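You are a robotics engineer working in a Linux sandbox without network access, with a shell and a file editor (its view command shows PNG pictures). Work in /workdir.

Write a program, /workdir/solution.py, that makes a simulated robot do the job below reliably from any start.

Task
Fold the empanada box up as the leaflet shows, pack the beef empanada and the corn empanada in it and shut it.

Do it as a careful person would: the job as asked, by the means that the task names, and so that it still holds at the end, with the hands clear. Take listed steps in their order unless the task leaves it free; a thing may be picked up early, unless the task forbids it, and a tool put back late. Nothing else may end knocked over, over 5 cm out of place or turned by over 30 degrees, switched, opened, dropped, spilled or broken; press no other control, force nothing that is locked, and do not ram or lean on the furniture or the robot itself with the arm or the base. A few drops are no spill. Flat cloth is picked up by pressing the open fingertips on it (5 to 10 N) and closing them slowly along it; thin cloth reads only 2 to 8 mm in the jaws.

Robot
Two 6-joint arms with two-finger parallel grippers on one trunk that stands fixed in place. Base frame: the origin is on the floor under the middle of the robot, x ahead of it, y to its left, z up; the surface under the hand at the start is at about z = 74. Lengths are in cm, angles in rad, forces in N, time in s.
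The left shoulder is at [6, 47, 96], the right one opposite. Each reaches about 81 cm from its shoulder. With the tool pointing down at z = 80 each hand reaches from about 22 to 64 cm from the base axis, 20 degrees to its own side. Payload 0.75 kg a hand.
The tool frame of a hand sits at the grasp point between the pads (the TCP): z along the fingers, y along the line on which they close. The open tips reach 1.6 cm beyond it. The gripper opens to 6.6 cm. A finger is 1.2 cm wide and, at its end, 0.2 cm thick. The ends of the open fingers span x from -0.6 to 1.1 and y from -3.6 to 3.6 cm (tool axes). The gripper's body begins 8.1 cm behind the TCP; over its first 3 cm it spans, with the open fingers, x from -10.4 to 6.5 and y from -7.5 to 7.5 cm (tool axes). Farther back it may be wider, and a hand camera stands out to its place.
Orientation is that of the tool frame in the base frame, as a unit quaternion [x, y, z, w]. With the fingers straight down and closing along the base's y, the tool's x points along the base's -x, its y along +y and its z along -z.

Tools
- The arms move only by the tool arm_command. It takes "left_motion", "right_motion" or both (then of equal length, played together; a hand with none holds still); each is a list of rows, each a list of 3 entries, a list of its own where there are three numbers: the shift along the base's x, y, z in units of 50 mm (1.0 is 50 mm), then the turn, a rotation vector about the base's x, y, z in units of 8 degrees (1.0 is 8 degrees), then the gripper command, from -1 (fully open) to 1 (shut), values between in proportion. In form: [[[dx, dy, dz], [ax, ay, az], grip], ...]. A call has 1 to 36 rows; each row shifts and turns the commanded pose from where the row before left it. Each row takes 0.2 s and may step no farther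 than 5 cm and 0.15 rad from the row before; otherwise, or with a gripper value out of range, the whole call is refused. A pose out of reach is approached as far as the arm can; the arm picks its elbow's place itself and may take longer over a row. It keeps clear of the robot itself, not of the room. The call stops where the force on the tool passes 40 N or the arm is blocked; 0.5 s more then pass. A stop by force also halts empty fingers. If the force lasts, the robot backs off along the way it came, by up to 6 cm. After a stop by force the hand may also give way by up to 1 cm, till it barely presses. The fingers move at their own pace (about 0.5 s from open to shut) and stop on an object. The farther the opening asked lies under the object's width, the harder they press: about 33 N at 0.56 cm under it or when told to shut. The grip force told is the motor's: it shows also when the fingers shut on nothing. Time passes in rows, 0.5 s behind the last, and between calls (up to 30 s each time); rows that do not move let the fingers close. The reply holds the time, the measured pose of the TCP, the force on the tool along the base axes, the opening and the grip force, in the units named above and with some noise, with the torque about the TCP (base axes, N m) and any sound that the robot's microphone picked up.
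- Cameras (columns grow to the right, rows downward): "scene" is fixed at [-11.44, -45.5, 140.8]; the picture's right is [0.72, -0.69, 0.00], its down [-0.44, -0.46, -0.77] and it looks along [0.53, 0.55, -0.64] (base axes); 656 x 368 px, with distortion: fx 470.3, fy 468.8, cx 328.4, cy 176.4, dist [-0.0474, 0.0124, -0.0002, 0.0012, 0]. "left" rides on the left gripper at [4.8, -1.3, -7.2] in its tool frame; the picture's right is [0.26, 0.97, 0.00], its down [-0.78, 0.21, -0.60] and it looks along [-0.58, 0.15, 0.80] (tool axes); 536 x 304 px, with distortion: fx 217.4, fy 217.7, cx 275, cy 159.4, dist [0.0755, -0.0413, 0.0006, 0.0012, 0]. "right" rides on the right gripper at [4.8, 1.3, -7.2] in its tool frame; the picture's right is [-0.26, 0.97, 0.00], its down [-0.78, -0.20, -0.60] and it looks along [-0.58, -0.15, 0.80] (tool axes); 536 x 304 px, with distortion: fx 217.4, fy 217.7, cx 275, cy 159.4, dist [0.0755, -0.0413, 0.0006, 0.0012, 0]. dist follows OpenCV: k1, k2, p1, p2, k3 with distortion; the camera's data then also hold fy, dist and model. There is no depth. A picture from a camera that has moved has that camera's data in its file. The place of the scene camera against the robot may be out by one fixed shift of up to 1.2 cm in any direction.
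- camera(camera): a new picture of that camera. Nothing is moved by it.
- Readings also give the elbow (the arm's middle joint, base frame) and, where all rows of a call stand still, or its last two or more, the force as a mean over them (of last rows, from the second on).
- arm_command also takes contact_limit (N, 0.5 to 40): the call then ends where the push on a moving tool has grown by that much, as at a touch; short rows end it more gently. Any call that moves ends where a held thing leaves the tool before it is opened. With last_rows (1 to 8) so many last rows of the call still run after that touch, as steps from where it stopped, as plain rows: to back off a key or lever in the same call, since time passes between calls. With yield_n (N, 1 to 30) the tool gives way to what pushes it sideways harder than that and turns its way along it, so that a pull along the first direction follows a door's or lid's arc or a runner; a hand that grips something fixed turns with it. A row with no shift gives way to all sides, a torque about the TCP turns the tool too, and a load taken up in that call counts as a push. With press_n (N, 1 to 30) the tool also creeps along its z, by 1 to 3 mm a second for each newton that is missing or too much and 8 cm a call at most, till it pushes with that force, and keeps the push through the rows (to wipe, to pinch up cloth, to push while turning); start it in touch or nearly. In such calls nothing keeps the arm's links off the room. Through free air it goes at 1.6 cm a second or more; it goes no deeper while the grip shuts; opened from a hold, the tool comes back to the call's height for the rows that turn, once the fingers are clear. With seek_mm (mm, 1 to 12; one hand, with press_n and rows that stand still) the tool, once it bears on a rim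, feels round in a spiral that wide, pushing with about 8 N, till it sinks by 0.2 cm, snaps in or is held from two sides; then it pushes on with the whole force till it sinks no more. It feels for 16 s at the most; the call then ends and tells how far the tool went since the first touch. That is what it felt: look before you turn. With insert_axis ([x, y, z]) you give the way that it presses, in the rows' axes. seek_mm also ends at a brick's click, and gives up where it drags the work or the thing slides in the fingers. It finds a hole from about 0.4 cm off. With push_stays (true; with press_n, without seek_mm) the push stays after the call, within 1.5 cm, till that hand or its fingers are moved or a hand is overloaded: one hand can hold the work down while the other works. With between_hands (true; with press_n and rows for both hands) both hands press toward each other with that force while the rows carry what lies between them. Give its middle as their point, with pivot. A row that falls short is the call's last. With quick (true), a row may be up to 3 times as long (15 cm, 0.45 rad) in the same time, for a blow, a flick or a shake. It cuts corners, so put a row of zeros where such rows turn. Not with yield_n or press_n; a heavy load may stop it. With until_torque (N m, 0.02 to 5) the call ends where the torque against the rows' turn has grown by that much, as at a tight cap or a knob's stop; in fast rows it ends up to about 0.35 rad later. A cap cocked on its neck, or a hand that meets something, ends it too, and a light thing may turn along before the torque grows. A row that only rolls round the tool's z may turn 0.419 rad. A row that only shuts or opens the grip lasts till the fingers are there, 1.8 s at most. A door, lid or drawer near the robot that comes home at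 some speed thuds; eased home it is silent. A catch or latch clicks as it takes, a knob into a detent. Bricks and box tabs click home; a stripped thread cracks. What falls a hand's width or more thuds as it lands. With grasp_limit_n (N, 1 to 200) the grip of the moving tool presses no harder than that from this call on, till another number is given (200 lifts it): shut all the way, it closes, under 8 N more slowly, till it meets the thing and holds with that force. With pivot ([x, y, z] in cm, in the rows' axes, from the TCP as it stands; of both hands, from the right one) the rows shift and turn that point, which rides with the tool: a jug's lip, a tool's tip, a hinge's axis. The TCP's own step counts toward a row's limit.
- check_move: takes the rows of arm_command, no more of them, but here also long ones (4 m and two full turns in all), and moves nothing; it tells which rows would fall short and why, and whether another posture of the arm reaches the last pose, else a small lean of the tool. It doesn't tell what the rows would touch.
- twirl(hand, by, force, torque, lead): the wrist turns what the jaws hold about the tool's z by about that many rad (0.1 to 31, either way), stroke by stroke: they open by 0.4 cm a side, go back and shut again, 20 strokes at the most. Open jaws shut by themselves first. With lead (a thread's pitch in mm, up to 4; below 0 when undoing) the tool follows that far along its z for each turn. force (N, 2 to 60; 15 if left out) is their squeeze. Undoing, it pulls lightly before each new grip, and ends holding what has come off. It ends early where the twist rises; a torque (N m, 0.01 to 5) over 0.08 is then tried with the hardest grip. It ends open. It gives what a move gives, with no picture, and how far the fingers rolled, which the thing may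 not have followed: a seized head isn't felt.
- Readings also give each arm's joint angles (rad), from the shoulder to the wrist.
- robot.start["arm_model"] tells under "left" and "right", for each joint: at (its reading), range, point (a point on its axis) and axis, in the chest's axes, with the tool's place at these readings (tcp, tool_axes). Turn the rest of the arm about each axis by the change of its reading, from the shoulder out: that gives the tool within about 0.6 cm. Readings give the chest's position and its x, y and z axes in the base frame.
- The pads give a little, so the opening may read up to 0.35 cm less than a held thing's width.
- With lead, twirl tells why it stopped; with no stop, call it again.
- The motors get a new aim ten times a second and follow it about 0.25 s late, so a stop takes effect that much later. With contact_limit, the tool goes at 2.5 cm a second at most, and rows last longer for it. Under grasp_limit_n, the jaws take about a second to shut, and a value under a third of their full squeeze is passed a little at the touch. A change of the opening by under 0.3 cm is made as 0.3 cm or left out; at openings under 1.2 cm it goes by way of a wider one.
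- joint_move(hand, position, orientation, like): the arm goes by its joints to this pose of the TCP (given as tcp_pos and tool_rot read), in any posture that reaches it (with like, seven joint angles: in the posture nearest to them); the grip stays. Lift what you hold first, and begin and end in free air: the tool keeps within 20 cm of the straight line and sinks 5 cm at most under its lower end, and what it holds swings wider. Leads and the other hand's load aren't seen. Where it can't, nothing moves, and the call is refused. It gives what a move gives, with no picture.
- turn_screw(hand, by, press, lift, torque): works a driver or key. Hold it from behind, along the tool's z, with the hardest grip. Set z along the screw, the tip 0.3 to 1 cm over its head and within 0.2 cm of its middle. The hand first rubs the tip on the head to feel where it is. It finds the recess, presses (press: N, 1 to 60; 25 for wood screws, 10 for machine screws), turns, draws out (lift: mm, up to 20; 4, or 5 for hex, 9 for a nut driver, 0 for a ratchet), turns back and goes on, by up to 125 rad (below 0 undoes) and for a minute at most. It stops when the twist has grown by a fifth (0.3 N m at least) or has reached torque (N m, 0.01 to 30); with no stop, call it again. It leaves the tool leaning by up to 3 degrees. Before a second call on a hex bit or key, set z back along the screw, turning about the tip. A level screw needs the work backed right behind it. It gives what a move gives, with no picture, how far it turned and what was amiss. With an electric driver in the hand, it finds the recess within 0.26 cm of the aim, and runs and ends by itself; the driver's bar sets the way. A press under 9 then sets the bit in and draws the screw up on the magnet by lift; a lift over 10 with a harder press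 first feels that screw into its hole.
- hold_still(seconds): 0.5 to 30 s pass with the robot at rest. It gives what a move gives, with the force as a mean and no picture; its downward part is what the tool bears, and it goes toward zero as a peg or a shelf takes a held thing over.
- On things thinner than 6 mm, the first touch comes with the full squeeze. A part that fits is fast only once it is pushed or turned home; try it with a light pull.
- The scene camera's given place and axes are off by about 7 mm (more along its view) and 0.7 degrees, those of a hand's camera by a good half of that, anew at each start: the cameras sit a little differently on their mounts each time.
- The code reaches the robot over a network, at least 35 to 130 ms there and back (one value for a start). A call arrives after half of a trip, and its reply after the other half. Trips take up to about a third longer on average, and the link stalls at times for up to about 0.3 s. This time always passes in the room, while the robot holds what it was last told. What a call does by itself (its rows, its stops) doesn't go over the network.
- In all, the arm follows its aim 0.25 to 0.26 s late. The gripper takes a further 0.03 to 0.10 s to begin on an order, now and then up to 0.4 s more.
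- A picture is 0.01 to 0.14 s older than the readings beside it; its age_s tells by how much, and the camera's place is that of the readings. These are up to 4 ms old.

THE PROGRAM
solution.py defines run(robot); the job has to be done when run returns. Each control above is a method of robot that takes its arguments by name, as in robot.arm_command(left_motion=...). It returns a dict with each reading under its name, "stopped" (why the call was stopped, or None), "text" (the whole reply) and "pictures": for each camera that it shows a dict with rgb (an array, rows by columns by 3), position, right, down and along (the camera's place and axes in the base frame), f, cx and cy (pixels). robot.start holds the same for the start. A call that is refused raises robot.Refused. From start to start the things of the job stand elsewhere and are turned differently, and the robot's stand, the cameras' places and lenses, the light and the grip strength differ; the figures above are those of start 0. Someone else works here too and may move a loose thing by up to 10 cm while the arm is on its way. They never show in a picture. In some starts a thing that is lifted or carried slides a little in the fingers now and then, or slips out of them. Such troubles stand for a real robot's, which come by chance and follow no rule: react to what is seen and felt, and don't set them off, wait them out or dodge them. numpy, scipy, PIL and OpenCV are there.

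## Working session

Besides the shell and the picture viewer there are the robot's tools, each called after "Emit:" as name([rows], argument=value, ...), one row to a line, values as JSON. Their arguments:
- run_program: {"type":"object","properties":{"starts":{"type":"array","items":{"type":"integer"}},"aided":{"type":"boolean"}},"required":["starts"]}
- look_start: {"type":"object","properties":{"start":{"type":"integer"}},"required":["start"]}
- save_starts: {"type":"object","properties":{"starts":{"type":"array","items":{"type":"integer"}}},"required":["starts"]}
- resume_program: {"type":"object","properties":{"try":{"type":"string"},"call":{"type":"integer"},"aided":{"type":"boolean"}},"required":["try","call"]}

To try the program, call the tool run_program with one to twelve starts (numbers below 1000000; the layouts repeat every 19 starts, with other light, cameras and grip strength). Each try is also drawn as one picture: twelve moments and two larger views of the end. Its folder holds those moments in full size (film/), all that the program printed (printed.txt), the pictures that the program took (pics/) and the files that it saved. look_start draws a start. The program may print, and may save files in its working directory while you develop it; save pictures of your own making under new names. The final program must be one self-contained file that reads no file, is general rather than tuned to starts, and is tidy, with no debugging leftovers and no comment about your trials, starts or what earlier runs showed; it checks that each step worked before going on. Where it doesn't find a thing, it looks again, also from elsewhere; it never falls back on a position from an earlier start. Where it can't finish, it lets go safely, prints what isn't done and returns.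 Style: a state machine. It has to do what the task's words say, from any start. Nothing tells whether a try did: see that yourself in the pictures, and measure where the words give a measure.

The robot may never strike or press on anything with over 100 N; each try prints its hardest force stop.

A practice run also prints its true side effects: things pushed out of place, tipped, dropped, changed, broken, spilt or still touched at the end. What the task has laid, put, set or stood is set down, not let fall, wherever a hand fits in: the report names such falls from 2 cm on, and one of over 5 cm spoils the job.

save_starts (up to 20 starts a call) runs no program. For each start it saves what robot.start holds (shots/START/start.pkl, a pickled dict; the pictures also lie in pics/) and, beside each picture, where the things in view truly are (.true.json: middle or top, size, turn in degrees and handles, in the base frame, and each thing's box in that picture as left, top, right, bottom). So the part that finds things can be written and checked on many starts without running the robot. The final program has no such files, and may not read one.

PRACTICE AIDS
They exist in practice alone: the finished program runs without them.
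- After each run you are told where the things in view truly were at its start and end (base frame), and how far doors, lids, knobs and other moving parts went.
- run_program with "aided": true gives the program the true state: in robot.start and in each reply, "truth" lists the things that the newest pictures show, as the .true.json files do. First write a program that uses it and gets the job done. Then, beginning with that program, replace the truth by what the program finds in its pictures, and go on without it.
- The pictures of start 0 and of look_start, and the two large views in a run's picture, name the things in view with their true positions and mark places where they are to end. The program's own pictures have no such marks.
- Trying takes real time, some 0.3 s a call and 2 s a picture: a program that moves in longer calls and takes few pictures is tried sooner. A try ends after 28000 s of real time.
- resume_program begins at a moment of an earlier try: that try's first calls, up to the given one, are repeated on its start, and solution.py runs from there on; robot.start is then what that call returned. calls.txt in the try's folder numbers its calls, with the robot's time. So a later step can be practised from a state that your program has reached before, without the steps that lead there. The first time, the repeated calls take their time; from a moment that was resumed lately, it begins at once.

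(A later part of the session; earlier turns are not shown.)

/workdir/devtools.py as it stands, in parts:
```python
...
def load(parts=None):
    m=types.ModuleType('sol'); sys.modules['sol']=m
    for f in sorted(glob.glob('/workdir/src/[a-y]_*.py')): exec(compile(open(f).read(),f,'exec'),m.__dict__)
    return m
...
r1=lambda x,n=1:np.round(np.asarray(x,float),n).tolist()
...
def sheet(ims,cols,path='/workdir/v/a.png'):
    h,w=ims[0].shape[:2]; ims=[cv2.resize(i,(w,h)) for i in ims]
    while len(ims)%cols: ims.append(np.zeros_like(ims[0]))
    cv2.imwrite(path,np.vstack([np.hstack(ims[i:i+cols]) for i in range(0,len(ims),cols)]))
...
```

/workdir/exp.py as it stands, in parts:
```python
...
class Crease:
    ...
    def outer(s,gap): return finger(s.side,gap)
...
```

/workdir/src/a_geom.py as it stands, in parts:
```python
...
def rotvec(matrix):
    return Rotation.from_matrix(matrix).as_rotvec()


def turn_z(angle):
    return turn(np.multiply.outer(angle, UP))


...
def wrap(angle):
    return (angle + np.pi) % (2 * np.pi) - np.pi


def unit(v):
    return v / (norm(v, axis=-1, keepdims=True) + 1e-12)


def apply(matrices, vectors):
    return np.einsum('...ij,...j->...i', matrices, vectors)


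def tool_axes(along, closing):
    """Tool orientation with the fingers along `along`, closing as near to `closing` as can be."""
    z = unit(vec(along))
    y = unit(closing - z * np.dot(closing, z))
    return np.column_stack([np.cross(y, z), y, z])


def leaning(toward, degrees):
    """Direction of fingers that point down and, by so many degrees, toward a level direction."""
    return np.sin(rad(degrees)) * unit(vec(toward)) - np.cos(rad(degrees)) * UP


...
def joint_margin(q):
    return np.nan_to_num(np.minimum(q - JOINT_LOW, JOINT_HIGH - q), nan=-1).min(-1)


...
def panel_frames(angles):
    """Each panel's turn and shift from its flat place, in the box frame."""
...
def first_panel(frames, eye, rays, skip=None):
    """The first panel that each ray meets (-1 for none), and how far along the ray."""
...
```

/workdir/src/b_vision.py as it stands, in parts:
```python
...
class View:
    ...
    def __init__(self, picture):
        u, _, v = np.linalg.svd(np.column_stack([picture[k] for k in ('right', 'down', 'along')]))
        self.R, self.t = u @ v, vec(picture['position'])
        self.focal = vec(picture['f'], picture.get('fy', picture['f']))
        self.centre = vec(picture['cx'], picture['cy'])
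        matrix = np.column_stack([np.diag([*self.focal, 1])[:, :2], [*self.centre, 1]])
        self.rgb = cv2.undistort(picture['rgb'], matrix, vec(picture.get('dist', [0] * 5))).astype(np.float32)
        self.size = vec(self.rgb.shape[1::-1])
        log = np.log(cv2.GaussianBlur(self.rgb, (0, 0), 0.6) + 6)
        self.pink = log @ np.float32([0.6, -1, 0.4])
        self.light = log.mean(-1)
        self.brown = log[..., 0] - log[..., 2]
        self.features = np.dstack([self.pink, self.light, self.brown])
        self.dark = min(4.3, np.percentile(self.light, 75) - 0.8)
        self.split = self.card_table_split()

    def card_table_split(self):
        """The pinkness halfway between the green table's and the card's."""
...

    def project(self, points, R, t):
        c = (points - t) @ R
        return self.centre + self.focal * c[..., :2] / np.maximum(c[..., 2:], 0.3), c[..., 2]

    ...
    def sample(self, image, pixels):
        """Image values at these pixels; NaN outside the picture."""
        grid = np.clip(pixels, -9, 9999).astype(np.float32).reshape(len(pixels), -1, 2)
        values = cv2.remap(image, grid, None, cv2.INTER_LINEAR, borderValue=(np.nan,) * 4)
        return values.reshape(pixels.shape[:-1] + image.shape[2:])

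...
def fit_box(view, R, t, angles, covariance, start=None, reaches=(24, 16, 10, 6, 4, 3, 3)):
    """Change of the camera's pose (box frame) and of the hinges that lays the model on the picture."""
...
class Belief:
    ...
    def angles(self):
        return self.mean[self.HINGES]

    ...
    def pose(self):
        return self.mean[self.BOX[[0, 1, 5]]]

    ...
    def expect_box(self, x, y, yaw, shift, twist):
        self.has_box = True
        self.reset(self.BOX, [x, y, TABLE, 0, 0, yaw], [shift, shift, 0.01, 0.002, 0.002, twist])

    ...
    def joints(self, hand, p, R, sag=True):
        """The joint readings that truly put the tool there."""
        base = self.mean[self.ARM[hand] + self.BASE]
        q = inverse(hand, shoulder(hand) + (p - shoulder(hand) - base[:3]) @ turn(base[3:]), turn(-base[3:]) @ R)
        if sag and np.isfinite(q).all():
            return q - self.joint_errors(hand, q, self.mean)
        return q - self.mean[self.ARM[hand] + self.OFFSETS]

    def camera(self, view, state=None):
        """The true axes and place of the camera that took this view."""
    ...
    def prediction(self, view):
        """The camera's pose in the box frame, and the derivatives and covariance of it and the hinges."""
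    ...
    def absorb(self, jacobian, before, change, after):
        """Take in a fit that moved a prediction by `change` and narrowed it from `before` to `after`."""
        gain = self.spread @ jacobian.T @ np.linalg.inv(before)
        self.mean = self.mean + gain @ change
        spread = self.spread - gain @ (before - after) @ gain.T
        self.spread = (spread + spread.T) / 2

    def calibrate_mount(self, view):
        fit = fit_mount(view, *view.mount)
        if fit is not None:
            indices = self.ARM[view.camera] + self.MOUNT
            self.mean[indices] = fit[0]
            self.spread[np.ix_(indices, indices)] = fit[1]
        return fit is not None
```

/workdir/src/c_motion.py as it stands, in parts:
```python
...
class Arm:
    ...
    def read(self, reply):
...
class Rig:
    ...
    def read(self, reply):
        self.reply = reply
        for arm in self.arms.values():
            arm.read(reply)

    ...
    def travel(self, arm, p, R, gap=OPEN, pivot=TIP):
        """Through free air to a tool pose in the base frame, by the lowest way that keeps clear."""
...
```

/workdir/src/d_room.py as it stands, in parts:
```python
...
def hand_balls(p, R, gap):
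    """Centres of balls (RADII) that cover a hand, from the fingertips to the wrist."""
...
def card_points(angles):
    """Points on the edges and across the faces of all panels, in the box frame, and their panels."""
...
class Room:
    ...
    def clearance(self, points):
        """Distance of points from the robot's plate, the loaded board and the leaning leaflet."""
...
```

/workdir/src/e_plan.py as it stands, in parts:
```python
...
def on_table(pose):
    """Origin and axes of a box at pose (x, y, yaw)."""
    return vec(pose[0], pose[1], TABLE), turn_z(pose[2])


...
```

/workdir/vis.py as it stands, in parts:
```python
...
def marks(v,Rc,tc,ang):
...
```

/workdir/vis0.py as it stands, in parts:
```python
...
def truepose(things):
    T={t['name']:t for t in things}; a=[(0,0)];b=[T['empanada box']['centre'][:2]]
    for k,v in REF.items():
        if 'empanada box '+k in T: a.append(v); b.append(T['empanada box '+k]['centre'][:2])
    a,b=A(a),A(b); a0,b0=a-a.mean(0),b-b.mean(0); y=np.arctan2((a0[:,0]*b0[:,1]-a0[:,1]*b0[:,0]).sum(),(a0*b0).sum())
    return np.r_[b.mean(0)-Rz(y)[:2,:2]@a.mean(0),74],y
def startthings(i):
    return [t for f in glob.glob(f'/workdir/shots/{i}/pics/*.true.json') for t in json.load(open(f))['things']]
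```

```bash
cd /workdir && python3 - <<'E'
s=open('/workdir/src/b_vision.py').read()
s=s.replace('''        self.split = self.card_table_split()
''','''        self.split = self.card_table_split()
        self.classify()
''')
s=s.replace('''    def project(self, points, R, t):''','''    def classify(self):
        """How much each pixel looks like the table, like card or paper, like food, and like the board or food."""
        def above(image, level, width):
            return np.clip((image - level) / width + 0.5, 0, 1)

        green = (self.pink < self.split) & (self.light > self.dark) & (self.brown < 0.45)
        self.warm = self.brown - (np.median(self.brown[green]) if green.sum() > 500 else 0.15)
        bright, pinkish = above(self.light, self.dark, 0.2), above(self.pink, self.split, 0.03)
        plain = 1 - above(self.warm, 0.25, 0.1)
        self.table, self.pale = bright * plain * (1 - pinkish), bright * plain * pinkish
        self.food = above(self.warm, 0.42, 0.1) * above(self.light, self.dark - 0.4, 0.2)
        self.wood = np.maximum(self.food, (1 - bright) * pinkish * above(self.warm, 0.1, 0.1))

    def project(self, points, R, t):''')
open('/workdir/src/b_vision.py','w').write(s)
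E
cat > src/g_look.py <<'E'


# ---------------------------------------------------------------- finding things

def pose_grid(centre, spans, steps):
    axes = [c + step * np.arange(-int(span / step), int(span / step) + 1) for c, span, step in zip(centre, spans, steps)]
    return np.stack(np.meshgrid(*axes, indexing='ij'), -1)


def placed(poses, points):
    """Points of a thing's own frame in the base frame, for each of its poses (x, y, yaw) on the table."""
    c, s = np.cos(poses[..., 2:]), np.sin(poses[..., 2:])
    x, y, z = points.T
    return np.stack([poses[..., :1] + c * x - s * y, poses[..., 1:2] + s * x + c * y, TABLE + z + 0 * c], -1)


def ring(half, count=9):
    """Points along the four sides of a rectangle."""
    shares = np.linspace(-1, 1, count)
    return vec([[x * half[0], y * half[1], 0] for s in (1, -1) for k in shares for x, y in ((s, k), (k, s))])


def locate(belief, views, inside, outside, material, centre, spans):
    """The pose at which the points `inside` show a thing's material and those `outside` the table, and a score."""
    def scores(poses, blur):
        total = 0
        for view in views:
            own = getattr(view, material)
            for points, image in ((inside, own - view.table), (outside, view.table - own)):
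                pixels, depth = view.project(placed(poses, points), *belief.camera(view))
                values = view.sample(cv2.GaussianBlur(image, (0, 0), blur), pixels)
                total = total + (np.nan_to_num(values) * (depth > 3)).mean(1) / 2
        return total

    steps = vec(2, 2, 0.1)
    for blur in (4, 2, 1):
        poses = pose_grid(centre, spans, steps).reshape(-1, 3)
        found = np.concatenate([scores(part, blur) for part in np.array_split(poses, 1 + len(poses) // 8000)])
        centre, spans, steps = poses[found.argmax()], 1.4 * steps, steps / 3
    return centre, found.max()


def locate_box(belief, view, centre, spans):
    frames, eye = panel_frames(belief.angles), belief.camera(view)[1]
    inside = card_points(belief.angles)[0][len(EDGE_POINT[::2]):][::3]
    rim = (apply(frames[0][EDGE_PANEL], EDGE_POINT) + frames[1][EDGE_PANEL])[::3] * [1, 1, 0]
    outside = np.concatenate([rim + 1.6 * way for way in (EX, -EX, EY, -EY)])
    origin, axes = on_table(centre)
    for above in (outside + 40 * UP, np.tile((eye - origin) @ axes, (len(outside), 1))):
        covered = [first_panel(frames, a, (p - a)[None])[0][0] >= 0 for a, p in zip(above, outside)]
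        outside = outside[~np.array(covered)]
    return locate(belief, [view], inside, outside[::len(outside) // 70 + 1], 'pale', centre, spans)


def locate_board(belief, views, centre=(42, -18, 0), spans=(22, 30, 1.6)):
    inside = np.concatenate([ring(BOARD_HALF - 0.8, 6), ring(BOARD_HALF - 3.5, 3)]) + 0.8 * UP
    return locate(belief, views, inside, ring(BOARD_HALF + 1.5, 7), 'wood', centre, spans)


def locate_leaflet(belief, views, centre=(62, 15, 0), spans=(18, 36, 0.8)):
    up = unit(vec(LEAFLET_DEEP, 0, LEAFLET_HIGH))
    foot = np.outer(np.linspace(-1, 1, 13), EY) * (LEAFLET_HALF - 1)
    ends = vec([s * (LEAFLET_HALF - 1) * EY + k * up for s in (1, -1) for k in (2, 4, 6, 9)])
    inside = np.concatenate([foot + 1.0 * up, ends, foot[::3] + 12 * up, foot[::3] + 24 * up])
    return locate(belief, views, inside, np.concatenate([foot - 1.2 * EX, ends * [1, 1.12, 1]]), 'pale', centre, spans)


def locate_table(belief, views):
    """The convex outline of the table top, as far as it shows."""
    cells = pose_grid((45, 15), (35, 75), (1, 1))
    points = np.concatenate([cells, np.full(cells.shape[:2] + (1,), TABLE)], -1)
    green = np.zeros(cells.shape[:2], np.uint8)
    for view in views:
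        pixels, depth = view.project(points, *belief.camera(view))
        shown = (np.nan_to_num(view.sample(view.table, pixels)) > 0.7) & (depth > 3)
        green |= cv2.morphologyEx(shown.astype(np.uint8), cv2.MORPH_OPEN, np.ones((3, 3)))
    count, labels, stats, _ = cv2.connectedComponentsWithStats(green)
    large = np.flatnonzero(stats[1:, cv2.CC_STAT_AREA] > 0.2 * stats[1:, cv2.CC_STAT_AREA].max(initial=0)) + 1
    if len(large) == 0:
        return None
    return cv2.convexHull(cells[np.isin(labels, large)].astype(np.float32))[:, 0].astype(float)


def match_box(belief, view, guess=None):
    """Fit the box model to a view, from the believed pose or from a guess; absorbs a good fit and tells so."""
    R, t, jacobian, before = belief.prediction(view)
    start = None
    if guess is not None:
        (axes, eye), (origin, turned) = belief.camera(view), on_table(guess)
        start = np.concatenate([(eye - origin) @ turned - t, rotvec(turned.T @ axes @ R.T), np.zeros(COUNT)])
    fit = fit_box(view, R, t, belief.angles, before, start)
    if fit is None:
        return False
    change, after, view.marks = fit
    matched, shown = view.marks.matched.sum(), (~view.marks.hidden).sum()
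    good = matched >= max(20, 0.6 * shown) and change @ np.linalg.solve(before, change) < 60
    if good:
        belief.absorb(jacobian, before, change, after)
    return good


# ---------------------------------------------------------------- looking

CAMERA_PLACE, CAMERA_AIM = vec(4.8, 0, -7.2), unit(vec(-0.68, 0, 0.73))
PARKED = {'left': vec(27, 42, 100), 'right': vec(27, -38, 100)}


def park(rig, arm):
    rig.travel(arm, PARKED[arm.hand], tool_axes(-UP, turn_z(SIGN[arm.hand] * 0.4) @ EY))


def viewpoints(rig, arm, target, distances=(27, 34)):
    """Reachable tool poses from which a hand's camera sees a point well, with their joint angles."""
    poses = []
    for heading in rad(np.arange(0, 360, 20)):
        toward = turn_z(heading) @ EX
        for lean in (-30, -15, 0, 15):
            R = tool_axes(leaning(toward, lean), np.cross(UP, toward))
            poses += [(target - R @ (CAMERA_PLACE + distance * CAMERA_AIM), R) for distance in distances]
    p, R = (vec([pose[k] for pose in poses]) for k in (0, 1))
    q = rig.belief.joints(arm.hand, p, R, sag=False)
    clear = (rig.room.clearance(hand_balls(p, R, OPEN)) - RADII).min(1)
    good = (joint_margin(q) > 0.1) & (clear > 4) & (np.abs(q[:, 3]) < 1.3) & (q[:, 4] > 0.5) & (p[:, 2] > TABLE + 11)
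    return p[good], R[good], q[good]


def look_with(rig, arm):
    view = rig.view(arm.hand)
    if not arm.mounted and arm.opening > OPEN - 0.1:
        arm.mounted = rig.belief.calibrate_mount(view)
    return view
E
cat > t12.py <<'E'
from devtools import *
import vis0,time
ims=[]
for i in range(19):
    st=pickle.load(open(f'shots/{i}/start.pkl','rb')); T={t['name']:t for t in vis0.startthings(i)}
    class Rb: start=st
    g=Rig(Rb); b=g.belief; V={c:g.view(c,st['pictures'][c]) for c in('scene','left','right')}; t=time.time()
    tp=vis0.truepose(list(T.values())); o=f'{i}'
    best=None
    for c,v in V.items():
        p,s=locate_box(b,v,vec(40,20,0),(18,26,np.pi)); o+=f' {c[0]} {norm(p[:2]-tp[0][:2]):.1f} {deg(wrap(p[2]-tp[1])):.0f} s{s:.2f}|'; v.found=p,s
    p=max((v.found for v in V.values()),key=lambda f:f[1])[0]; b.expect_box(*p,4,0.15)
    o+=str([int(match_box(b,v,v.found[0] if norm(v.found[0][:2]-p[:2])<7 and abs(wrap(v.found[0][2]-p[2]))<0.3 else None)) for v in V.values()])
    bp,bs=locate_board(b,V.values()); lp,ls=locate_leaflet(b,V.values()); tb=locate_table(b,V.values())
    if 'serving board' in T: o+=f" board {norm(bp[:2]-T['serving board']['centre'][:2]):.1f} {deg(wrap(2*(bp[2]-rad(T['serving board']['yaw']))))/2:.0f}"
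    print(o,f's{bs:.2f} leaf {r1(lp[:2])} {deg(lp[2]):.0f} s{ls:.2f} t{time.time()-t:.0f}')
    v=V['scene']; im=v.rgb[...,::-1].astype(np.uint8).copy(); R,t=b.camera(v)
    def poly(P,c): cv2.polylines(im,[v.project(P,R,t)[0].astype(np.int32)],True,c,2)
    poly(placed(bp,vec([[7.5,10.5,0.8],[7.5,-10.5,0.8],[-7.5,-10.5,0.8],[-7.5,10.5,0.8]])),(0,0,255))
    poly(placed(lp,vec([[0,21,0],[0,-21,0],[19.3,-21,26.5],[19.3,21,26.5]])),(255,0,0)); poly(np.c_[tb,np.full(len(tb),74)],(0,255,255)); ims.append(cv2.resize(im,(380,213)))
    pickle.dump(dict(box=np.r_[tp[0][:2],tp[1]],board=bp,leaflet=lp,table=tb),open(f'v/room{i}.pkl','wb'))
sheet(ims,4)
E
python3 t12.py
```

```text
0 s 1.5 -2 s0.67| l 2.3 -4 s0.52| r 25.7 111 s0.27|[1, 1, 1] board 0.3 -0 s1.66 leaf [63.6, 16.3] -7 s1.52 t4
1 s 2.5 1 s0.67| l 2.0 -2 s0.41| r 12.2 -43 s0.34|[1, 1, 1] s1.63 leaf [72.7, 15.4] -15 s1.51 t4
2 s 1.6 -1 s0.59| l 3.3 -14 s0.40| r 1.2 6 s0.29|[1, 1, 1] s1.91 leaf [57.1, 17.4] 2 s1.31 t4
3 s 1.0 0 s0.79| l 1.0 -1 s0.58| r 9.2 -103 s0.26|[1, 1, 1] s1.63 leaf [70.0, 25.0] 0 s1.67 t4
4 s 2.2 1 s0.48| l 3.6 15 s0.43| r 8.8 -3 s0.27|[1, 1, 1] board 0.6 -1 s1.94 leaf [55.6, 21.2] 8 s1.44 t4
5 s 0.7 -0 s0.82| l 2.9 3 s0.66| r 7.2 9 s0.32|[1, 1, 1] board 0.5 0 s1.46 leaf [64.0, 31.9] -18 s1.90 t4
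6 s 4.1 -2 s0.62| l 13.2 177 s0.41| r 16.4 175 s0.41|[1, 1, 1] board 0.8 -0 s1.41 leaf [58.4, 28.3] -16 s1.57 t4
7 s 2.4 -0 s0.65| l 3.0 2 s0.56| r 2.5 31 s0.18|[1, 1, 0] board 2.4 -0 s1.24 leaf [62.4, 1.7] -13 s1.37 t4
8 s 3.1 1 s0.48| l 0.6 2 s0.68| r 18.0 -99 s0.15|[1, 1, 0] board 1.0 4 s1.84 leaf [58.2, 19.0] 8 s1.35 t4
9 s 1.7 0 s0.70| l 0.7 1 s0.52| r 15.7 178 s0.32|[1, 1, 1] board 0.6 -1 s2.02 leaf [64.0, 27.4] 18 s1.56 t4
10 s 2.6 -0 s0.61| l 2.6 3 s0.56| r 35.4 -13 s0.06|[1, 1, 0] s0.90 leaf [65.8, 29.4] -17 s1.48 t4
11 s 0.1 0 s0.52| l 5.9 -138 s0.32| r 14.1 -176 s0.37|[1, 1, 1] board 1.2 -2 s1.36 leaf [55.8, 31.7] 1 s1.19 t4
12 s 5.6 169 s0.55| l 4.3 -10 s0.46| r 28.9 3 s0.30|[0, 0, 0] board 2.4 1 s1.23 leaf [59.8, 14.6] -6 s1.26 t4
13 s 2.0 0 s0.79| l 0.6 1 s0.60| r 14.4 -40 s0.33|[1, 1, 1] board 1.2 -1 s2.12 leaf [57.3, 15.9] -13 s1.46 t4
14 s 1.8 -0 s0.54| l 2.1 -3 s0.59| r 14.2 156 s0.35|[1, 1, 1] board 0.6 0 s1.77 leaf [56.9, 9.0] -4 s1.76 t4
15 s 2.0 0 s0.72| l 3.6 1 s0.62| r 0.9 -4 s0.32|[1, 1, 1] board 1.3 -0 s2.23 leaf [68.9, 1.7] -10 s1.84 t4
16 s 4.0 -1 s0.60| l 2.3 4 s0.48| r 37.3 -25 s0.19|[1, 1, 0] board 0.8 3 s1.35 leaf [59.1, 16.6] -9 s1.16 t4
17 s 5.9 168 s0.50| l 7.5 168 s0.47| r 12.8 -98 s0.29|[0, 0, 0] s1.67 leaf [66.0, 25.0] 13 s1.26 t4
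18 s 1.0 0 s0.75| l 1.2 -1 s0.65| r 25.4 -97 s0.26|[1, 1, 1] board 0.6 2 s1.41 leaf [62.2, 7.2] -18 s1.44 t4
```

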